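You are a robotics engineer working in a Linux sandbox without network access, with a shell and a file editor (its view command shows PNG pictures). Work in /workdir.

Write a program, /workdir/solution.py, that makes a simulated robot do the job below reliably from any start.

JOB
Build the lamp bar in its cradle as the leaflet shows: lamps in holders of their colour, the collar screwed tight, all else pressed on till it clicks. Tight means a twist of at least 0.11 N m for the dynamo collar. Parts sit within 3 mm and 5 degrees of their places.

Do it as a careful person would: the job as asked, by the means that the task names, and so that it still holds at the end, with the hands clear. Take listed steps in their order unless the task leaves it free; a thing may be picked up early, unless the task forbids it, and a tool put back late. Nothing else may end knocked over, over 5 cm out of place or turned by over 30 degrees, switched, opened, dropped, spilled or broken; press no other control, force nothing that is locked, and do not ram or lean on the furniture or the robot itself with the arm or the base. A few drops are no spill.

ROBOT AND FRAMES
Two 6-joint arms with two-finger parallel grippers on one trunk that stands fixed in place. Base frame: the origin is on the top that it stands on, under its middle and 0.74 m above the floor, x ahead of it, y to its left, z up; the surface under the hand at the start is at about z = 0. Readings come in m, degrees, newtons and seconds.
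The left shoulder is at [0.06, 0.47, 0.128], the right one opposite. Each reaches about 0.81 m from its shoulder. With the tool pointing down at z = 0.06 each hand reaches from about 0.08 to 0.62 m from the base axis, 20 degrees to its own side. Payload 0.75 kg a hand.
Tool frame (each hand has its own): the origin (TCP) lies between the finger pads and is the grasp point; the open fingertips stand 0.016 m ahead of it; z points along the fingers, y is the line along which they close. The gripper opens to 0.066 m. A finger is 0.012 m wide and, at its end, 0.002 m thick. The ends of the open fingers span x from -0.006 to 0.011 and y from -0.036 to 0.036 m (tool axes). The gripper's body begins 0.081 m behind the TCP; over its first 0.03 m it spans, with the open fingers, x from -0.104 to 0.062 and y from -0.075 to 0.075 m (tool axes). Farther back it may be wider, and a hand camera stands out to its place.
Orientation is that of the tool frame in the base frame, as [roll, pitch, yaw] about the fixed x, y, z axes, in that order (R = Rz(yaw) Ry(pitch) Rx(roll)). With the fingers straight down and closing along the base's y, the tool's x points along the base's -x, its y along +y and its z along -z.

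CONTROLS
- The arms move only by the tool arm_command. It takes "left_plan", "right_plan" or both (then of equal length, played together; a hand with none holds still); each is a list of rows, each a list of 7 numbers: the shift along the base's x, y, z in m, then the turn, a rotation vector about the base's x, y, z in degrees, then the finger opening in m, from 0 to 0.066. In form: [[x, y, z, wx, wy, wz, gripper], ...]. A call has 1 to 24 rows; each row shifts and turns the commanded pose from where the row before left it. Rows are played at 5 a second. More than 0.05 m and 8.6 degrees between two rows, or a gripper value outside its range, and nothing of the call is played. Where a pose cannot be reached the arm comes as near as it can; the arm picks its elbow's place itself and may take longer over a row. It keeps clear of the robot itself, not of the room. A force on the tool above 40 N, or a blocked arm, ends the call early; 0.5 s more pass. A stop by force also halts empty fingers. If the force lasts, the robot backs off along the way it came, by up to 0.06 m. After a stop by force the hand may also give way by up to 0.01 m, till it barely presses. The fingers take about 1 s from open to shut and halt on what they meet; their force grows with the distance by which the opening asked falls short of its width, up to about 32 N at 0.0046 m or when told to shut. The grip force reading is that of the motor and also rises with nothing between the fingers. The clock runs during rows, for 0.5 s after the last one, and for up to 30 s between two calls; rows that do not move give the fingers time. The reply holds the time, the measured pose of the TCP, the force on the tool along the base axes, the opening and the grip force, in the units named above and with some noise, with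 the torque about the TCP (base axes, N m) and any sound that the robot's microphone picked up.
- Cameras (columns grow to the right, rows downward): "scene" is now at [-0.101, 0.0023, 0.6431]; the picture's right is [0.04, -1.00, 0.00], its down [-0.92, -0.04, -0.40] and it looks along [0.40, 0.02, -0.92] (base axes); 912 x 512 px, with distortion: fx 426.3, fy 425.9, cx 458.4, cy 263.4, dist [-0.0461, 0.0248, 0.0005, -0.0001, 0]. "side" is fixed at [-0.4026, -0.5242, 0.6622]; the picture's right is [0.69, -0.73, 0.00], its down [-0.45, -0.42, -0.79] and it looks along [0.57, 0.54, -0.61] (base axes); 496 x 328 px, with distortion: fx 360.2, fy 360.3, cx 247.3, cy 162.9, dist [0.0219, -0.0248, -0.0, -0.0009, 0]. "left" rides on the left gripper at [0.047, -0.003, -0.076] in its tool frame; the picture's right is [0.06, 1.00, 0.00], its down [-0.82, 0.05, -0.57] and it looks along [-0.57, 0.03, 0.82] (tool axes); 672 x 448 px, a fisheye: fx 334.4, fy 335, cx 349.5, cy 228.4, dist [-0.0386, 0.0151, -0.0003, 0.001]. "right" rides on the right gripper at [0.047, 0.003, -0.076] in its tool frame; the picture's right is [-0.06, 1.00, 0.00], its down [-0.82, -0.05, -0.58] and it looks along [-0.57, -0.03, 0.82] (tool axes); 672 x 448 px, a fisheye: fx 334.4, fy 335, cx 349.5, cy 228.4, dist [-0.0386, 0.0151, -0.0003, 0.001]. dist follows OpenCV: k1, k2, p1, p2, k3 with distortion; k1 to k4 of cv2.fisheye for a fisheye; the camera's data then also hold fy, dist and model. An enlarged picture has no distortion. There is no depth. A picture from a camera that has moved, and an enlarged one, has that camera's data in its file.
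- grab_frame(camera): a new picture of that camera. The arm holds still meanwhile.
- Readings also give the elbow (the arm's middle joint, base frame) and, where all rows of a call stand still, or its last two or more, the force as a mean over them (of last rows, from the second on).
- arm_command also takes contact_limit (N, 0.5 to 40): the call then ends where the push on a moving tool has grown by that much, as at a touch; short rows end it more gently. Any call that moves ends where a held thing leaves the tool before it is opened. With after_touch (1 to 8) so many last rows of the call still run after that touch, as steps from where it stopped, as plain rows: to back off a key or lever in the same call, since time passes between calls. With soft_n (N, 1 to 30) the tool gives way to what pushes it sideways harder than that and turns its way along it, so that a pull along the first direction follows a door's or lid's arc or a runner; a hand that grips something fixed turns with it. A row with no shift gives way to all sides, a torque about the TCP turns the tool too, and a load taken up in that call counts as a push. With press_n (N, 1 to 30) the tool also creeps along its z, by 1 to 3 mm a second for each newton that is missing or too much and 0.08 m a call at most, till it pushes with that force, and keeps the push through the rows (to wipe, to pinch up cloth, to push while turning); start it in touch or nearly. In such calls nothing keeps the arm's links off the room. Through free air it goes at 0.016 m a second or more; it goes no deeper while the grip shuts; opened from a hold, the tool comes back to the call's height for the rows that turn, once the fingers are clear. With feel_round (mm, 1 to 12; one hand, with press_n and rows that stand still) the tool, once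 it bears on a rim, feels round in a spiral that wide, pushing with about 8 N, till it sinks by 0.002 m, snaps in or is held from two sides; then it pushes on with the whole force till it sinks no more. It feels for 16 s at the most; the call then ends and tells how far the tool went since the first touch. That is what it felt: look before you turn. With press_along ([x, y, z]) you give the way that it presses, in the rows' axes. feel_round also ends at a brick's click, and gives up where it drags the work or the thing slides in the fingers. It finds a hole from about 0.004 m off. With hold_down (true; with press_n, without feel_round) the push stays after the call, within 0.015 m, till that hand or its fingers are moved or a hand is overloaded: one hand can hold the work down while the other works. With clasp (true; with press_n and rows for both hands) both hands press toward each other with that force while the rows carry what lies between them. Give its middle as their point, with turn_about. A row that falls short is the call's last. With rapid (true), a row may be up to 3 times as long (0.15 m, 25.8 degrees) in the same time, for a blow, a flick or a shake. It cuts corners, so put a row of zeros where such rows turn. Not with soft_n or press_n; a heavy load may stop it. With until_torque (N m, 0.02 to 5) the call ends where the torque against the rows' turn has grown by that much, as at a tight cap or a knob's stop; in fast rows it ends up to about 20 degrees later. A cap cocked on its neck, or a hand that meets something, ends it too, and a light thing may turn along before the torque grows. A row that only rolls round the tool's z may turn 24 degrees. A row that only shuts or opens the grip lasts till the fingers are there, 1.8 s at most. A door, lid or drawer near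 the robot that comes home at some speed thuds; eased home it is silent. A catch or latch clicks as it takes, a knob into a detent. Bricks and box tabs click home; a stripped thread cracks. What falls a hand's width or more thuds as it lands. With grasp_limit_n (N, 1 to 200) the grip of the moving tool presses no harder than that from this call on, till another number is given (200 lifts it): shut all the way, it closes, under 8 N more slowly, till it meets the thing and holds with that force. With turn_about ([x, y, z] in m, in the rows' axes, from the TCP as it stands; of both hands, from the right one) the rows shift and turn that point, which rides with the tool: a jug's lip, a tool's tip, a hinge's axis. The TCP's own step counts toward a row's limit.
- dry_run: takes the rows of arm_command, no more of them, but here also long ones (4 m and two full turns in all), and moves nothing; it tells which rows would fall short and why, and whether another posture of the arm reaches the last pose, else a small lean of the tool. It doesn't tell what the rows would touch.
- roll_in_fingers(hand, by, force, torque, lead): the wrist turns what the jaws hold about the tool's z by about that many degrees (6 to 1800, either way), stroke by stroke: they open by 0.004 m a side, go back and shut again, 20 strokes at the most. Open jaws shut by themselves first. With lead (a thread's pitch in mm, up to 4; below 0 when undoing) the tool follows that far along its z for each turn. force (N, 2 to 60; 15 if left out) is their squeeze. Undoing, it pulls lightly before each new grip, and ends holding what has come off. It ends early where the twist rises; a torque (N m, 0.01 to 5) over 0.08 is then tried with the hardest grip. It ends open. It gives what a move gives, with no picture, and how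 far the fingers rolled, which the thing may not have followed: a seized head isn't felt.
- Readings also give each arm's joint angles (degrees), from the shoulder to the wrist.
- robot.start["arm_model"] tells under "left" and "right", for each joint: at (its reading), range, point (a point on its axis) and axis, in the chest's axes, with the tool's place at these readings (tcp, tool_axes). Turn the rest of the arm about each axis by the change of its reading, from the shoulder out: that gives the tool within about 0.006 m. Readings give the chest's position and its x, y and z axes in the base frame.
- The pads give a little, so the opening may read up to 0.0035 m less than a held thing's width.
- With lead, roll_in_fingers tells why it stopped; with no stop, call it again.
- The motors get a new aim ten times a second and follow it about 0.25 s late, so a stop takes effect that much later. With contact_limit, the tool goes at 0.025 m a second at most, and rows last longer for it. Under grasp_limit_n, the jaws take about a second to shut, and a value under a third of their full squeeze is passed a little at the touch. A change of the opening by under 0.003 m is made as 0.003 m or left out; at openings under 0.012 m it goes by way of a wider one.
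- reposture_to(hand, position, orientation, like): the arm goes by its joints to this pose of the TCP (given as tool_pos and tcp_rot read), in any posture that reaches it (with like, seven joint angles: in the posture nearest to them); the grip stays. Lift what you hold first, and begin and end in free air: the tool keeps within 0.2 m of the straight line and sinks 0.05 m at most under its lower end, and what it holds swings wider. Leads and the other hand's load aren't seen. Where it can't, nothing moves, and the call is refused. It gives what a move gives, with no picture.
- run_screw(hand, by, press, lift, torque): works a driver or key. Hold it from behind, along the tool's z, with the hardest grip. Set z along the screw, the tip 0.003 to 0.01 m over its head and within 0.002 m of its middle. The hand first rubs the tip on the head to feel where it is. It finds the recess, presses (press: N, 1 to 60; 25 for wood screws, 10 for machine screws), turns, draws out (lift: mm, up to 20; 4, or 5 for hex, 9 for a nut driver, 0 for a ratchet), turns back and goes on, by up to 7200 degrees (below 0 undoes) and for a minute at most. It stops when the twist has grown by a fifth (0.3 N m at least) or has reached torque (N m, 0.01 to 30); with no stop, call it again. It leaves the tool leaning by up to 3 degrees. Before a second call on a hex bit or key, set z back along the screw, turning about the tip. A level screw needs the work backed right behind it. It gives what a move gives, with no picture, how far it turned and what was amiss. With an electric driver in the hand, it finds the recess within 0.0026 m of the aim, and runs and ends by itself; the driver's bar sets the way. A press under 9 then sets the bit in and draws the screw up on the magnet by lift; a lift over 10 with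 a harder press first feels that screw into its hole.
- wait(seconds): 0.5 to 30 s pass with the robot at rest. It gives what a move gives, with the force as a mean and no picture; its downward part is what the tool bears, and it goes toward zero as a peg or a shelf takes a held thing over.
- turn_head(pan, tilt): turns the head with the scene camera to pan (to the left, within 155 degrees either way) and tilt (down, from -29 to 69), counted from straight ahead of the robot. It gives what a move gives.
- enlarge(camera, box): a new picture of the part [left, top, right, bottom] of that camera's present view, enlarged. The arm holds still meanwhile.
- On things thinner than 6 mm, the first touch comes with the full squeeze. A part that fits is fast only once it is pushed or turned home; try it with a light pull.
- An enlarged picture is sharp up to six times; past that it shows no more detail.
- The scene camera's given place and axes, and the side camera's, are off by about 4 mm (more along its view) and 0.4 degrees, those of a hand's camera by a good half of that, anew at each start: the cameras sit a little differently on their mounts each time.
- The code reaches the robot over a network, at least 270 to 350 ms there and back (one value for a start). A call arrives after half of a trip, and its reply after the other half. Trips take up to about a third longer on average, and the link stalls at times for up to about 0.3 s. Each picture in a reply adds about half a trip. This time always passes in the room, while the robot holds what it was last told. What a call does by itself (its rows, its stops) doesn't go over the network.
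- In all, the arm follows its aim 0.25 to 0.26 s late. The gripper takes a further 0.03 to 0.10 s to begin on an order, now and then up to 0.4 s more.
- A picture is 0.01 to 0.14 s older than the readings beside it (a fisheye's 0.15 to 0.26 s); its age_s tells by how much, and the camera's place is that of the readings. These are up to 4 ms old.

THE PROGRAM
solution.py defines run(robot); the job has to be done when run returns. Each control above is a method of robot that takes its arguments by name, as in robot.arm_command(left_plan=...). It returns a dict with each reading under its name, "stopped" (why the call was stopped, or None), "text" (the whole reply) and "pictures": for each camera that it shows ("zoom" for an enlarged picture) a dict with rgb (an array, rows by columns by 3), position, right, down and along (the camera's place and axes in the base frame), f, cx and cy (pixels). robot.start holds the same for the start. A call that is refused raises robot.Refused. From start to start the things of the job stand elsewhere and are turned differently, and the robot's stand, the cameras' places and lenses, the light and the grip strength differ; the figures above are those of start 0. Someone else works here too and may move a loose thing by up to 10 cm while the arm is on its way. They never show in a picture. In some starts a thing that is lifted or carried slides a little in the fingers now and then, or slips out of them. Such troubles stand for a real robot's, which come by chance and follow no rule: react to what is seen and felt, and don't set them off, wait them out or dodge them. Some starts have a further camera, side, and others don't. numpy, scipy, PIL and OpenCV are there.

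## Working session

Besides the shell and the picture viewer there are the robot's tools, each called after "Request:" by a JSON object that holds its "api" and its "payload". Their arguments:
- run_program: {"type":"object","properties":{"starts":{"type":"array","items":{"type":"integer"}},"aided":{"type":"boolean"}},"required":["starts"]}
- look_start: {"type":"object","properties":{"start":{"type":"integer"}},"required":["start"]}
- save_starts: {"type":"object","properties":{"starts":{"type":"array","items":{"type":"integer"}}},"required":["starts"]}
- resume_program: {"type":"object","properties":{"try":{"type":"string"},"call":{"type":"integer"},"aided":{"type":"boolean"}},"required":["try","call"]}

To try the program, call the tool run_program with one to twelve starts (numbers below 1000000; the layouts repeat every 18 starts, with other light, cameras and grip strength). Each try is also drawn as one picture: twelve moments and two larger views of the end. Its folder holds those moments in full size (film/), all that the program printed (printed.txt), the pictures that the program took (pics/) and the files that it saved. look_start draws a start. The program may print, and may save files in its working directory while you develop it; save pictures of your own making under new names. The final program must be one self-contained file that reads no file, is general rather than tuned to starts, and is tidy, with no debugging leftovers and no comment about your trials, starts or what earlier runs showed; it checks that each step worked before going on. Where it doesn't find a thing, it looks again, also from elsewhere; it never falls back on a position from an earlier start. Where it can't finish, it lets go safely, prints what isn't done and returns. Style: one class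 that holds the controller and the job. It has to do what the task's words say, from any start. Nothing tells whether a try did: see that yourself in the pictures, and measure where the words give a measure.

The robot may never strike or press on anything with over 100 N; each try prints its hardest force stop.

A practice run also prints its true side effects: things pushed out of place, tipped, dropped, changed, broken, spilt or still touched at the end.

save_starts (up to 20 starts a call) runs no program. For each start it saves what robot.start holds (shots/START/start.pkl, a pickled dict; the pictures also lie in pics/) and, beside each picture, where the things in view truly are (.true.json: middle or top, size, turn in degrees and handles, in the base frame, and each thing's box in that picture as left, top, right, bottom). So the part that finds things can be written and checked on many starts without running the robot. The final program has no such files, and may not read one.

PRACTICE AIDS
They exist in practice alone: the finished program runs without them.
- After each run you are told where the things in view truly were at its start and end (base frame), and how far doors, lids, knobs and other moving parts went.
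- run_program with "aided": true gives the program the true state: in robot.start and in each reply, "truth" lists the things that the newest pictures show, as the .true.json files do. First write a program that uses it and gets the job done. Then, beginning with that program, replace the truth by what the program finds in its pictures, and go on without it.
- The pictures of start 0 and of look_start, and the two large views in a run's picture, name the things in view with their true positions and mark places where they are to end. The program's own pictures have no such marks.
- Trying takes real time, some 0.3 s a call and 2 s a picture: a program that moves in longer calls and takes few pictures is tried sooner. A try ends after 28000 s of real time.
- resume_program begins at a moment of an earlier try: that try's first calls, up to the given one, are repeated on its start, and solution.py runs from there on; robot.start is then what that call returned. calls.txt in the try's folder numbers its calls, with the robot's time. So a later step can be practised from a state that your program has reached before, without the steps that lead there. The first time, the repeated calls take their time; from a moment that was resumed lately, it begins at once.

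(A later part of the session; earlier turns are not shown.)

```bash
cd /workdir/dev; cat p7_job.py
```

```text
    # ------------------------------------------------------------ handling a part

    def held_pose(self):
        return self.tool(self.held.hand) @ self.held.in_hand

    def forget_aim(self, hand):
        self.aim[hand], self.strain[hand] = self.joints(hand) - joint_give(self.joints(hand))[0], 0

    def relax(self, hand):
        """Puts the motors' aim where the arm stands, so that it presses on nothing."""
        joints = self.joints(hand)
        self.drive(hand, [joints - joint_give(joints)[0]])
        self.strain[hand] = 0

    def rise(self, hand, height=HOVER):
        self.line(hand, above(self.tool(hand), height))

    def lower(self, hand, goal, heights, point=np.zeros(3), tolerance=1.0 * MM):
        """Comes down toward a pose, pausing at heights above it till a point of the tool is over its place.

        Tells whether the way was free.
        """
        for height in heights:
            for attempt in range(5):
                stage, push = above(goal, height + 1.5 * MM * (attempt == 0)), self.reply[hand + "_force"][2]
                stopped = self.line(hand, stage, pace=0.4)
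                miss = self.miss(hand, stage, point)
                self.trace("lower", height / MM, miss / MM, self.reply[hand + "_force"])
                if stopped or (miss[2] < -2 * MM and self.reply[hand + "_force"][2] > max(push, 2) + 3):
                    return False
                if norm(miss[:2]) < tolerance * (1 + 0.2 * attempt) and miss[2] > -4 * MM:
                    break
        return True

    def sight(self, hand, part):
        """Where the hand's camera sees a part that is expected below it."""
        thing = PARTS[part.kind]
        view = self.look(hand, (part.pose @ [*thing.middle, 1])[:3], 3 * norm(thing.hull - thing.middle).max() + 0.01)
        pose, merit = self.refit(view, part.kind, part.pose, 3 * MM, 1500)
        if merit < 1.5:
            other = self.match(view, (pose @ [*thing.middle, 1])[:3], part.kind)[1]
            other, other_merit = self.refit(view, part.kind, other, 2 * MM, 600)
            if other_merit > merit + 0.05:
                pose, merit = other, other_merit
        self.trace("sight", view, part.kind, pose, part.pose, merit)
        if merit < 1.0:
            self.loose.remove(part)
            raise Trouble(f"the {part.kind} is not where it was")
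        return pose

    def take(self, part, pick):
        """Picks a part up; or, if it lies otherwise than the pick supposes, only notes how it lies."""
        hand, kind = pick.hand, part.kind
        for other in SIDE.keys() - {hand}:
            self.park(other)
        self.opening[hand] = pick.opening
        self.travel(hand, self.posture(hand, above(part.pose @ pick.grasp, HOVER), pick.posture))
        before, part.pose = part.pose, self.sight(hand, part)
        change = difference(before, part.pose)
        if norm(change[:3]) > 8 * MM or norm(np.cross(change[3:], before[:3, 2])) > 8 * DEG:
            return False
        goal = (part.pose if kind in ("blinker", "propeller") else aligned(before, part.pose)) @ pick.grasp
        if not self.lower(hand, goal, [0.012], tolerance=1.5 * MM):
            raise Trouble(f"something is in the way of the {kind}")
        self.line(hand, goal, pace=0.25)
        self.trace("down", self.miss(hand, goal) / MM, self.reply[hand + "_force"])
        self.relax(hand)
        width, tool = self.grip(hand, 0), self.tool(hand)
        self.trace("shut", width / MM, self.miss(hand, goal) / MM)
        if abs(width + 1.2 * MM - self.pinch_width(kind, pick.grasp)) > 2.5 * MM:
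            self.grip(hand, pick.opening)
            raise Trouble(f"the {kind} is not between the fingers as it should be")
        slip = frame((inverse(goal) @ tool)[:3, 3] * [1, 0, 1])
        self.loose.remove(part)
        self.held = SimpleNamespace(hand=hand, kind=kind, in_hand=inverse(goal @ slip) @ part.pose, width=width)
        self.rise(hand)
        self.check_grip()
        return True

    def check_grip(self):
        if self.reply[self.held.hand + "_gripper_width"] < self.held.width / 2:
            raise Trouble(f"the {self.held.kind} slipped out of the fingers")

    def measure_hold(self):
        """Measures anew how the held part sits in the fingers."""
        self.check_grip()
        held, thing = self.held, PARTS[self.held.kind]
        tool, pose = self.tool(held.hand), self.held_pose()
        middle, width = (pose @ [*thing.middle, 1])[:3], max(0.07, 2.5 * norm(thing.hull - thing.middle).max())
        views = [self.look(camera, middle, width) for camera in (held.hand, "scene")]
        sight, closing = unit(middle - views[0].pose[:3, 3]), tool[:3, 1]
        spin = [4 * DEG * pose[:3, 2]] * (held.kind == "propeller")
        found, merit = locate(views[:1], held.kind, pose, doubts([1.5 * MM * np.cross(sight, closing), 0.4 * MM * closing], spin))
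        slid, slid_merit = locate(views[:1], held.kind, pose, doubts(tool[:3, :3].T * [[5 * MM], [0.4 * MM], [5 * MM]],
                                                                     [10 * DEG * closing] + spin), 2500)
        self.trace("hold", views[0], held.kind, found, pose, merit, slid_merit, difference(pose, slid) / ([MM] * 3 + [DEG] * 3))
        self.trace("hold2", views[1], held.kind, found, pose)
        held.in_hand = inverse(tool) @ (slid if slid_merit > merit + 0.2 else found)

    def show_pins(self):
        """Turns the held part's pins toward the head's camera and measures how they are turned about its axis."""
        held, eye = self.held, self.wide["scene"].pose[:3, 3]
        spot = self.seat(0, 200)[:3, 3] + [0.02, -0.12 * SIDE[held.hand], 0]
        poses = (frame(spot) @ turned(EZ, bearing(spot - eye)) @ turned(EY, np.arccos(unit(spot - eye)[2]))
                 @ np.array([frame(turn=35 * DEG * way) @ turned(EZ, roll * DEG)
                             for way in circle(8) for roll in range(0, 360, 30)]))
        postures = self.postures(held.hand, poses @ inverse(held.in_hand)).reshape(-1, 6)
        postures = postures[joint_room(postures) > 5 * DEG]
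        postures = postures[self.clearance(held.hand, postures, 0.03, self.surroundings()) > 0.02]
        self.travel(held.hand, postures[np.argmin(norm(postures - self.joints(held.hand)))])
        pose = self.held_pose()
        view = self.look("scene", pose[:3, 3], 0.06)
        roll, match = pin_roll(view, pose)
        held.in_hand = held.in_hand @ turned(EZ, roll)
        self.trace("pins", view, held.kind, pose @ turned(EZ, roll), pose, roll / DEG, match)

    def let_go(self):
        """Opens the fingers a little and lifts the hand off the part."""
        hand = self.held.hand
        self.relax(hand)
        self.grip(hand, self.held.width + 0.009)
        self.held = None
        self.rise(hand)

    def put_down(self, rest, posture):
        """Lays the held part down in a resting pose."""
        held = self.held
        self.travel(held.hand, self.posture(held.hand, above(rest @ inverse(held.in_hand), HOVER), posture))
        self.measure_hold()
        goal = rest @ inverse(held.in_hand)
        self.lower(held.hand, goal, [0.01], tolerance=3 * MM)
        self.bear(rest, 2)
        self.check_grip()
        self.loose.append(Part(held.kind, shifted(rest, (self.held_pose() - rest)[:3, 3] * [1, 1, 0])))
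        self.let_go()

    # ------------------------------------------------------------ fitting a part

    def locate_seat(self, hand, seat):
        """How far off the hand's camera sees a seat, going by the board and all that stands on it nearby."""
        view, bar = self.look(hand), self.furniture["bar"]
        hide(view.free, view, PARTS[self.held.kind], self.held_pose(), 3 * view.grain)
        near = [placed(solid, (inverse(bar) @ part.pose)[:3, 3]) for part in self.fitted
                for solid in PARTS[part.kind].solids if norm(part.pose[:2, 3] - seat[:2, 3]) < 0.1]
        thing = shape(BOARD, *FITTINGS, *near)
        steps, _, share = fit_edges(lambda steps: [(view, inverse(view.pose) @ moved(seat, steps) @ inverse(seat) @ bar, thing)],
                                    [1.2 * MM] * 3 + [0.5 * DEG] * 3, (8, 6, 4, 3, 2, 2))
        self.trace("seat", view, thing, moved(seat, steps) @ inverse(seat) @ bar, seat, steps / ([MM] * 3 + [DEG] * 3), share)
        return steps[:3] * (share > 0.25)

    def bring(self, seat):
        """Holds the part over its seat; gives the pose that it is to have there, as this hand sees it."""
        held = self.held
        for _ in range(3):
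            cost, place, posture = self.best_fit(held.kind, held.hand, inverse(held.in_hand), seat, self.surroundings())
            self.trace("bring", cost, posture / DEG)
            if not np.isfinite(cost):
                break
            hover = above(place @ inverse(held.in_hand), (ENTRY[held.kind] + 14) * MM)
            self.travel(held.hand, self.posture(held.hand, hover, posture))
            before = held.in_hand
            self.measure_hold()
            change = difference(before, held.in_hand)
            if norm(change[:3]) < 4 * MM and norm(change[3:]) < 6 * DEG:
                return shifted(place, self.locate_seat(held.hand, seat))
        raise Trouble(f"the {held.kind} cannot be fitted as it is held")

    def bear(self, goal, force):
        """Aims the held part at a pose and pushes it straight down with a force."""
        hand, in_hand = self.held.hand, self.held.in_hand
        strain = joint_loads(hand, self.joints(hand), in_hand[:3, 3], -force * EZ) / STIFFNESS
        self.line(hand, goal @ inverse(in_hand), pace=0.15, strain=strain)
        self.trace("bear", force, self.held_pose()[2, 3] / MM, difference(goal, self.held_pose()) / ([MM] * 3 + [DEG] * 3),
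                   self.reply[hand + "_force"], self.reply[hand + "_gripper_width"] / MM, self.heard)
        self.check_grip()

    def height_over(self, place):
        return self.held_pose()[2, 3] - place[2, 3]

    def push(self, place, forces):
        """Pushes the held part toward its place with each force till it sinks no more, or till it clicks."""
        for force in forces:
            for _ in range(12):
                if "snap" in self.heard:
                    return
                height = self.height_over(place)
                self.bear(shifted(place, max(height - 4 * MM, -2 * MM) * EZ), force)
                if self.height_over(place) > height - 2 * MM:
                    break

    def enter(self, place):
        """Lowers the held part with a light push; tells whether it has found its way into its seat."""
        held = self.held
        heights = [55, 44, 30, 16] if held.kind == "collar" else [ENTRY[held.kind] + 3]
        self.lower(held.hand, place @ inverse(held.in_hand), np.array(heights) * MM, held.in_hand[:3, 3])
        self.push(place, [2, 4] if held.kind == "collar" else [2, 5, 9])
        return "snap" in self.heard or self.height_over(place) < CATCH[held.kind] * MM

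    def press_home(self, place):
        """Pushes ever harder, and at last rocks the part a little; tells whether it clicked."""
        self.push(place, [14, 19, 25, 30])
        closing = self.tool(self.held.hand)[:3, 1]
        for axis, sign in product([EZ, closing, np.cross(EZ, closing)], (1, -1)):
            self.push(moved(place, np.append(np.zeros(3), sign * 3 * DEG * axis)), [25])
        return "snap" in self.heard

    def screw_tight(self, place):
        """Rolls the collar down its thread till, taken afresh, it holds the torque."""
        hand, rolled = self.held.hand, 0
        collar, self.held = Part("collar", place), None
        for _ in range(9):
            self.relax(hand)
            reply = self.call("roll_in_fingers", hand=hand, by=1440, force=15, torque=COLLAR_TORQUE, lead=COLLAR_PITCH)
            rolled += reply["fingers rolled"]
            self.trace("rolled", reply["fingers rolled"], rolled, reply["stopped"], self.tool(hand)[:3, 3] / MM, self.heard)
            self.forget_aim(hand)
            self.opening[hand] = FULLY_OPEN
            self.line(hand, moved(self.tool(hand), np.append(place[:3, 3] + 0.07 * EZ - self.tool(hand)[:3, 3], np.zeros(3))))
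            if "twist" in str(reply["stopped"]) and reply["fingers rolled"] < 30:
                self.rise(hand)
                return True
            self.follow(hand, [np.append(self.joints(hand)[:5], -SIDE[hand] * 150 * DEG)])
            self.opening[hand] = 0.052
            goal = leaning(place[:3, 3] + 0.046 * EZ, bearing(self.tool(hand)[:3, 0]), 0, 0)
            self.lower(hand, goal, [0.012, 0], tolerance=1.5 * MM)
        return False

    def fit(self, seat):
        """Sets the held part into its seat, trying places around it if it does not go in."""
        held = self.held
        if held.kind == "dynamo":
            self.show_pins()
        place = self.bring(seat)
        sight = unit((place[:3, 3] - self.camera_now(held.hand).pose[:3, 3]) * [1, 1, 0])
        self.heard = ""
        for along, across in SEARCH:
            trial = shifted(place, (along * sight + across * np.cross(EZ, sight)) * MM)
            self.trace("try", along, across, sight)
            if self.enter(trial):
                if held.kind == "collar":
                    if self.screw_tight(shifted(place, (self.held_pose() - place)[:3, 3] * [0.5, 0.5, 0])):
                        return
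                    raise Trouble("the collar does not get tight")
                if self.press_home(trial):
                    self.trace("seated", difference(place, self.held_pose()) / ([MM] * 3 + [DEG] * 3), sight)
                    return self.let_go()
            self.relax(held.hand)
            self.line(held.hand, above(place @ inverse(held.in_hand), (ENTRY[held.kind] + 14) * MM))
            self.measure_hold()
        raise Trouble(f"the {held.kind} does not go into its seat")

    # ------------------------------------------------------------ the job

    def set_aside(self):
        """Gets rid of the held part, putting it down as gently as its hold allows."""
        held, things = self.held, self.surroundings()
        pick = SimpleNamespace(cost=0, hand=held.hand, grasp=inverse(held.in_hand))
        spots = self.free_spots(held.hand, things)
        for tilt in (0, 90 * DEG) if held.kind in ("collar", "propeller") else (90 * DEG, 0):
            options = self.put_downs(held.kind, pick, spots, tilt, things)
            if options:
                best = min(options, key=lambda option: option.cost)
                return self.put_down(best.rest, best.rest_posture)
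        tool = leaning(spots[0], bearing(SHOULDER[held.hand] - spots[0]), 0, 0)
        points = np.vstack([carry(held.in_hand, PARTS[held.kind].hull), FINGERTIP * EZ])
        tool = shifted(tool, (MM - carry(tool, points)[:, 2].min()) * EZ)
        self.travel(held.hand, self.posture(held.hand, above(tool, HOVER)))
        self.lower(held.hand, tool, [0], tolerance=5 * MM)
        self.let_go()

    def recover(self):
        """Gets back to empty hands and parked arms."""
        for hand in SIDE:
            if self.tool(hand)[2, 3] < 0.13:
                with suppress(Trouble):
                    self.relax(hand)
                    self.rise(hand)
        for _ in range(3):
            if self.held and self.reply[self.held.hand + "_gripper_width"] < self.held.width / 2:
                self.held = None
            if self.held:
                with suppress(Trouble):
                    self.set_aside()
        for hand in SIDE:
            try:
                self.park(hand)
            except Trouble:
                with suppress(Trouble):
                    self.rise(hand, 0.12)
                self.follow(hand, [self.PARKED])

    def handle(self, part, pick, seat):
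        """Carries out a plan; tells whether it ended with the part fitted."""
        self.trace("==", part.kind, part.pose[:3, 3] / MM, pick.hand, pick.cost, "lean", round(np.arccos(-pick.grasp[2, 2]) / DEG),
                   "cam", ["side", "top"][int(pick.grasp[2, 0] > 0)], pick.rest is not None and pick.rest[:3, 3] / MM)
        part.failures += 1
        if not self.take(part, pick):
            part.failures -= 0.7
            return False
        if pick.rest is not None:
            self.put_down(pick.rest, pick.rest_posture)
            return False
        self.fit(seat)
        self.fitted.append(Part(part.kind, seat))
        return True

    def install(self, kind, seat):
        """Fits a part of a kind in a seat, beginning anew when something goes wrong; tells whether it got done."""
        self.restlessness = 0
        for _ in range(14):
            try:
                if not self.loose_parts(kind):
                    self.search(kind)
                if not self.loose_parts(kind):
                    return False
                if self.handle(*self.choose(kind, seat), seat):
                    return True
            except Trouble as trouble:
                print(f"{kind}: {trouble}")
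                self.restlessness += 0.3
                self.recover()
                self.survey()
        return False

    def clear_the_way(self):
        """Moves parts away from the bar that could not be taken any more once the earlier ones stand on it."""
        seats = {kind: self.seat(y, z) for step in STEPS for kind, y, z in step}
        for part in sorted(self.loose, key=lambda part: norm(part.pose[:3, 3] - seats["dynamo"][:3, 3])):
            later = self.fixtures() + [(LEAFLET, self.leaflet)] + self.yet_to_come(part.kind)
            if part not in self.loose or abs(carry(inverse(self.furniture["bar"]), part.pose[None, :3, 3])[0, 0]) > 0.12:
                continue
            picks = self.picks(part.kind, part.pose, later, to_fit=False)
            if len(picks) < 6 or picks[0].cost > 2.5:
                try:
                    pick = self.plan_move(part.kind, part.pose, seats[part.kind], self.surroundings(without=part))
                    if pick:
                        self.handle(part, pick, None)
                except Trouble as trouble:
                    print(f"{part.kind}: {trouble}")
                    self.recover()
                    self.survey()

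    def prepare(self):
        for hand in SIDE:
            self.follow(hand, [self.PARKED])
        self.call("turn_head", pan=0, tilt=63)
        self.map_workplace()
        self.survey()
        for hand in SIDE:
            self.calibrate_arm(hand)
        self.clear_the_way()

    def build(self):
        todo = [place for step in STEPS for place in step]
        try:
            self.prepare()
            while todo and self.install(todo[0][0], self.seat(*todo[0][1:])):
                todo.pop(0)
        except Trouble as trouble:
            print(trouble)
        if "bar" in self.furniture:
            self.recover()
        print("Not fitted: " + ", ".join(kind for kind, _, _ in todo) if todo else "The lamp bar is built.")

    def trace(self, *args):
        pass


def run(robot):
    LampBarBuilder(robot).build()
```

```bash
cd /workdir/dev; cat exp.py; cat an.py; cat t8.py; cat t20.py; cat ev.py
```

```text
import sys,time,pickle,os
from core import *
np.set_printoptions(precision=2, suppress=True, linewidth=170)
KEYS='errors fixes scene_error table_hue furniture leaflet loose fitted held aim opening mount'.split()
def dump(b,f):
    pickle.dump({k:getattr(b,k) for k in KEYS},open(f,'wb'))
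def restore(b,f):
    for k,v in pickle.load(open(f,'rb')).items(): setattr(b,k,v)
def begin(robot,f=None):
    b=LampBarBuilder(robot)
    for h in SIDE: b.follow(h,[b.PARKED])
    b.call('turn_head',pan=0,tilt=63)
    if f:
        aim=b.aim; restore(b,f); b.aim=aim; b.look('scene')
    return b
def say(b,h,tag=''):
    r=b.reply; T=b.tool(h)
    print(tag,'t',r['clock'],'p',T[:3,3]*1000,'F',r[h+'_force'],'w',r[h+'_gripper_width'],r['stopped'],flush=True)
def extra(r): return ' | '.join(l for l in r['text'].split('\n') if not l.startswith(('left_','right_','chest','head','clock')))
class Counter:
    """Counts the calls, so that a checkpoint knows its call number."""
    def __init__(s,robot,n=0): s.r=robot; s.n=n; s.start=robot.start; s.Refused=robot.Refused; s.log=open('log.pkl','wb'); s.note=lambda:None
    def __getattr__(s,k):
        f=getattr(s.r,k)
        def g(**a):
            s.n+=1; r=f(**a)
            pickle.dump((s.n,k,a,{x:y for x,y in r.items() if x not in('pictures','text')},extra(r),s.note()),s.log); s.log.flush()
            return r
        return g
def slim(v):
    if hasattr(v,'maps'): v.maps=None
def checkpoint(b,name,**more):
    d={k:v for k,v in b.__dict__.items() if k not in('robot','prepare')}
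    d['wide']={k:SimpleNamespace(**{a:x for a,x in vars(v).items() if a not in('maps','soft','smooth')}) for k,v in d['wide'].items()}
    pickle.dump((b.robot.n,d,more),open(name+'.ck','wb')); print('CHECKPOINT',name,b.robot.n,flush=True)
def watch(b): b.robot.note=lambda:({h:b.aim[h].copy() for h in SIDE},{h:np.array(b.strain[h]) for h in SIDE},b.held and b.held.kind)
def resume(robot,f):
    n,d,more=pickle.load(open('/workdir/runs/'+f+'.ck','rb'))
    b=LampBarBuilder.__new__(LampBarBuilder); b.__dict__.update(d); b.robot=Counter(robot,n); b.__dict__.setdefault('strain',dict.fromkeys(SIDE,0)); watch(b)
    for p in b.loose: p.__dict__.setdefault('failures',0)
    return b,SimpleNamespace(**more)
def near(b,kind,xy): return min((p for p in b.loose if p.kind==kind),key=lambda p:norm(p.pose[:2,3]*1000-xy))
def draw(v,thing,pose,im=None,col=(255,0,255),r=12):
    im=v.rgb.copy() if im is None else im
    P,_,_=outline(thing,(inverse(pose)@v.pose)[:3,3])
    for u in pixels(v,carry(pose,P)): cv2.circle(im,tuple(int(a*16) for a in np.clip(u,-9,2000)),r,col,-1,cv2.LINE_AA,4)
    return im
SHOTS=[]
def shot(im,f='m.png',n=3,w=520):
    SHOTS.append(cv2.resize(im,(w,w*2//3),interpolation=cv2.INTER_AREA)); H,W=SHOTS[0].shape[:2]
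    o=np.zeros((H*((len(SHOTS)+n-1)//n),W*n,3),np.uint8)
    for k,i in enumerate(SHOTS): o[k//n*H:k//n*H+H,k%n*W:k%n*W+W]=i
    cv2.imwrite(f,o[...,::-1])
def six(a,b):
    d=difference(a,b); return np.append(d[:3]*1000,d[3:]/DEG)
def keep(v,name,**more):
    pickle.dump((SimpleNamespace(**{k:x for k,x in v.__dict__.items() if k not in('maps','smooth')}),more),open(name+'.view','wb'))
def stash(self,tag,v,*a):
    d={k:x for k,x in v.__dict__.items() if k not in('maps','smooth','soft','rgb','free')}; os.makedirs('v',exist_ok=True)
    pickle.dump((d,cv2.imencode('.png',v.rgb)[1],cv2.imencode('.png',np.uint8(v.free))[1],self.table_hue[v.camera],dict(self.furniture,n=self.robot.n),[x for x in a if not hasattr(x,'solids')]),open(f'v/{len(TILES):03d}_{tag}.pkl','wb'))
def unstash(f):
    d,rgb,free,hue,fur,a=pickle.load(open(f,'rb')); v=SimpleNamespace(**d); v.rgb=cv2.imdecode(rgb,-1); v.free=np.float32(cv2.imdecode(free,-1))
    v.smooth=cv2.GaussianBlur(v.rgb.astype(np.float32),(0,0),0.8); v.maps=colour_maps(v,hue,v.grain); v.soft=cv2.GaussianBlur(v.smooth,(0,0),0.3*v.grain)
    if v.grain>5: v.smooth=cv2.GaussianBlur(v.smooth,(0,0),0.6*v.blur)
    b=LampBarBuilder.__new__(LampBarBuilder); b.n=fur.pop('n',0); b.furniture=fur; return b,v,a
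def trace(self,tag,*a):
    if a and hasattr(a[0],'rgb'): stash(self,tag,*a)
    if tag=='seat':
        v,th,pose,seat=a[:4]; im=draw(v,th,pose,r=8); u=pixels(v,seat[:3,3]); im=cv2.getRectSubPix(im,(260,260),tuple(map(float,np.clip(u,130,np.array(v.rgb.shape[1::-1])-130))))
        tile(im,f'{len(TILES)} {tag}'); print(f'  #{len(TILES)-1}',tag,*[np.round(x,2) for x in a[4:]],flush=True)
    elif a and hasattr(a[0],'rgb'):
        v,k,pose,prior=a[:4]; th=PARTS[k]; im=draw(v,th,pose,r=int(10+v.grain)); u=pixels(v,(pose@[*th.middle,1])[:3])
        r=int(v.grain*1000*min(1.5*norm(th.hull-th.middle).max(),0.06))+5; im=cv2.getRectSubPix(im,(2*r,2*r),tuple(map(float,np.clip(u,0,v.rgb.shape[1::-1]))))
        tile(im,f'{len(TILES)} {tag}')
        if tag!='hold2': print(f'  #{len(TILES)-1}',tag,v.camera,k,six(prior@frame(th.middle),pose@frame(th.middle)).round(1),*[np.round(x,2) for x in a[4:]],flush=True)
    else: print(' ',round(self.reply['clock']),tag,*[np.round(x,3 if np.ndim(x)==0 else 1) if isinstance(x,(float,np.ndarray,list)) else x for x in a],flush=True)
TILES=[]
def tile(im,txt='',n=6,w=260):
    im=cv2.resize(im,(w,w),interpolation=cv2.INTER_AREA); cv2.putText(im,txt,(2,14),0,0.5,(255,255,0)); TILES.append(im)
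    k0=(len(TILES)-1)//36*36; T=TILES[k0:]; o=np.zeros((w*((len(T)+n-1)//n),w*n,3),np.uint8)
    for k,i in enumerate(T): o[k//n*w:k//n*w+w,k%n*w:k%n*w+w]=i
    cv2.imwrite(f't{k0//36}.png',o[...,::-1])
LampBarBuilder.trace=trace
def push(b,place,Fs):
    for F in Fs:
        z=(b.tool(b.held.hand)@b.held.in_hand)[2,3]-place[2,3]
        if b.bear(shifted(place,max(z-3*MM,0)*EZ),F): return True
def peek(b,cam,p,w=0.1):
    v=b.look(cam,p,w); H,W=v.rgb.shape[:2]; tile(v.rgb[:,(W-H)//2:(W+H)//2],cam); return v

class Dev(LampBarBuilder):
    def install(self,kind,seat):
        checkpoint(self,'s%02d'%len(self.fitted)); return super().install(kind,seat)
    def sight(self,hand,part):
        v=self.look(hand); os.makedirs('v',exist_ok=True); stash(self,'wide',v,[(p.kind,p.pose) for p in self.loose+self.fitted])
        return super().sight(hand,part)
def whole(robot):
    import io,contextlib
    f=open('trace.txt','w',buffering=1)
    try:
        with contextlib.redirect_stdout(f):
            if robot.start['clock']>0:
                b,m=resume(robot,open('/workdir/dev/from.txt').read().strip()); b.__class__=Dev; b.prepare=lambda:None
                done=len(b.fitted); todo=[p for s in STEPS for p in s][done:]
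                while todo and b.install(todo[0][0],b.seat(*todo[0][1:])): todo.pop(0)
                b.recover(); print('Not fitted' if todo else 'The lamp bar is built.',len(todo))
            else:
                b=Dev(Counter(robot)); watch(b); b.build()
    finally:
        f.close(); L=open('trace.txt').read().split('\n')
        print('\n'.join(l for l in L if l and not l.startswith((' ','CHECK')))[-900:]); print('tries',sum(' try ' in l for l in L),'picks',sum(' == ' in l for l in L))
from exp import *
from logs import load
import glob
NAMES={'lens':'lamp lens','collar':'dynamo collar','blinker':'blinker block'}
MID={'dynamo':26.75,'collar':21.5,'blinker':8.3,'lens':17,'propeller':8}
def centre(kind,pose): return (pose@[0,0,MID.get(kind,5)*MM,1])[:3]
class Run:
    def __init__(s,d):
        s.d='/workdir/runs/'+d; s.L={e[0]:e for e in load(s.d+'/log.pkl')}
        ck=sorted(glob.glob(s.d+'/s*.ck')); s.state=pickle.load(open(ck[-1],'rb'))[1]; s.bar=s.state['furniture']['bar']
        s.b=LampBarBuilder.__new__(LampBarBuilder); s.b.__dict__.update(s.state)
        seen=[t['centre'] for e in s.L.values() for t in e[3].get('truth',[]) if t['name']=='dynamo' and t['tilt']<2 and abs(t['centre'][2]-.06)<.0006]
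        s.tb=frame(np.mean(seen,0)*[1,1,0]) if seen else s.bar
        s.g=s.bar@inverse(s.tb)
    def truth(s,n,kind,near):
        T=[t for t in s.L[n][3]['truth'] if t['name']==NAMES.get(kind,kind)]
        if not T: return None,None
        P=carry(s.g,np.array([t['centre'] for t in T])); i=norm(P-near).argmin()
        return (P[i],T[i]) if norm(P[i]-near)<0.03 else (None,None)
    def reply(s,n):
        while 'left_tool_pos' not in s.L[n][3]: n-=1
        return s.L[n][3]
    def tool(s,n,h): s.b.reply=s.reply(n); return s.b.tool(h)
    def views(s,tag):
        for f in sorted(glob.glob(s.d+f'/v/*_{tag}.pkl')):
            d,_,_,_,fur,a=pickle.load(open(f,'rb')); yield f,SimpleNamespace(**d),fur['n'],a
if __name__=='__main__':
  for d in sys.argv[2:]:
    R=Run(d); print(d,'bar',six(R.tb,R.bar))
    for f,v,n,a in R.views(sys.argv[1]):
        k,pose,prior=a[:3]; p,t=R.truth(n,k,centre(k,pose))
        if p is None or k=='propeller': continue
        A=v.pose[:3,:3]; s=unit(p-v.pose[:3,3]); y=R.tool(n,v.camera)[:3,1] if v.camera in SIDE else EY; A=np.array([s,y,np.cross(s,y)])
        print(f[-13:-4].split('/')[-1],v.camera[0],f'{k:11s}','err(sight,y,x)',(A@(centre(k,pose)-p)*1000).round(1),'prior',(A@(centre(k,prior)-p)*1000).round(1),'tilt %.0f %d'%(np.arccos(pose[2,2])/DEG,t['tilt']),'view %d'%(np.arccos(-s@pose[:3,2])/DEG),np.round(a[3],2))
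from fake import *
import sys
np.set_printoptions(precision=1,suppress=True,linewidth=170)
def builder(n):
    b=LampBarBuilder(Fake(n)); b.furniture,b.leaflet,L=pickle.load(open(f'lay{n}.pkl','rb'))
    b.loose=[Part(p.kind,p.pose@turned(EZ,-60*DEG*(p.kind=='propeller')),p.merit) for p in L if p.merit>1.05]; return b
for n in map(int,sys.argv[1:]):
    b=builder(n); t=time.time(); out=[]
    def handle(part,pick,seat):
        out.append('%s%s%s%.1f'%(part.kind[:3],pick.hand[0].upper(),'m' if pick.rest is not None else '',pick.cost)); b.loose.remove(part)
        if pick.rest is not None: b.loose.append(Part(part.kind,pick.rest)); return False
        b.fitted.append(Part(part.kind,seat)); return True
    b.handle=handle; b.clear_the_way(); out.append('|')
    for k,y,z in sum(STEPS,[]):
        try:
            for i in range(3):
                if handle(*b.choose(k,b.seat(y,z)),b.seat(y,z)): break
        except Trouble as e: out.append('FAIL '+k); print([p.pose[:3,2:].T*1000 for p in b.loose_parts(k)])
    print(n,'%ds'%(time.time()-t),' '.join(out),flush=True)
from an import *
import core
for d in sys.argv[1:]:
    R=Run(d); seats={n:f for f,_,n,_ in R.views('seat')}; fix=np.zeros(3)
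    cks=sorted((pickle.load(open(f,'rb'))[:2] for f in glob.glob(R.d+'/s*.ck')),key=lambda c:c[0])
    for f,_,n,a in R.views('hold'):
        k,_,prior=a[:3]; p,t=R.truth(n,k,centre(k,prior))
        if p is None or k=='propeller' or prior[2,2]<0.8: continue
        b,v,a=unstash(f); h=v.camera; R.b.reply=R.reply(n); tool=v.pose@inverse(R.b.mount[h]@nudge(R.b.errors[h][12:])); prior=tool@inverse(R.b.tool(h))@prior
        st=[c for c in cks if c[0]<=n][-1][1]
        if n+1 in seats:
            _,w,_=unstash(seats[n+1]); S=[placed(s,(inverse(R.bar)@q.pose)[:3,3]+[0,0,.001*('lamp' in q.kind)]) for q in st['fitted'] for s in PARTS[q.kind].solids if q.kind!='propeller']
            th=shape(*FURNITURE['bar'].solids[1:],*S,creases=False); c=frame(prior[:3,3]*[1,1,0]+[0,0,.03]); hide(w.free,w,PARTS[k],prior,8)
            s6,_,ssh=fit_edges(lambda s:[(w,inverse(w.pose)@moved(c,s)@inverse(c)@R.bar,th)],[1.5*MM]*3+[.5*DEG]*3,(8,6,4,3,2,2)); fix=s6[:3]
        t0=time.time(); pose,sh=locate_held(v,k,prior,tool); p=p+fix
        s=unit(p-v.pose[:3,3]); y=tool[:3,1]; A=np.array([s,y,np.cross(s,y)]); e=lambda P:(A@(centre(k,P)-p)*1000).round(1)
        i=int(np.argmax([o[0] for o in core.LOG])); j=1+int(np.argmax([o[0] for o in core.LOG[1:]]))
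        print(f[-12:-9],f'{k[:6]:6s} v%2d'%(np.arccos(-s@pose[:3,2])/DEG),'prior',e(prior),'kept',e(core.LOG[0][1]),'%.2f'%(core.LOG[0][0]-.12),'wide',e(core.LOG[j][1]),'%.2f'%core.LOG[j][0],'tilt %.0f/%.0f/%d'%(np.arccos(core.LOG[0][1][2,2])/DEG,np.arccos(core.LOG[j][1][2,2])/DEG,t['tilt']),'W' if i else '',('seat %s %.2f'%((fix*1000).round(1),ssh)) if n+1 in seats else '',flush=True)
"""ev.py run kind t0 t1: truth of a part (relative to its nearest seat) call by call"""
from an import *
R=Run(sys.argv[1]); kind=sys.argv[2].replace('_',' '); t0,t1=map(float,sys.argv[3:5])
tr=[l for l in open(R.d+'/trace.txt') if l[:2]=='  ' and l.split()[0].isdigit()]
for n,e in R.L.items():
    r=e[3]
    if 'clock' not in r or not t0<=r['clock']<=t1 or e[1]!='arm_command': continue
    h='left' if 'left_plan' in e[2] else 'right'; T=R.tool(n,h); p,t=R.truth(n,kind,T[:3,3])
    if p is None: continue
    seats=np.array([[0,y,z] for st in STEPS for k,y,z in st if k==kind])*MM; q=np.array(t['centre'])-R.tb[:3,3]-centre(kind,np.eye(4))
    d=(q-seats)[norm(q-seats).argmin()]
    print(n,r['clock'],'part',(d*1000).round(1),'tilt',t['tilt'],'tool',((carry(inverse(R.bar),T[None,:3,3])[0]-seats[norm(q-seats).argmin()])*1000).round(1),'inhand',((inverse(T)@[*p,1])[:3]*1000).round(1),'F',r[h+'_force'],'w',round(r[h+'_gripper_width']*1000,1),e[4].partition('heard')[2][:12],r['stopped'] or '')
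```

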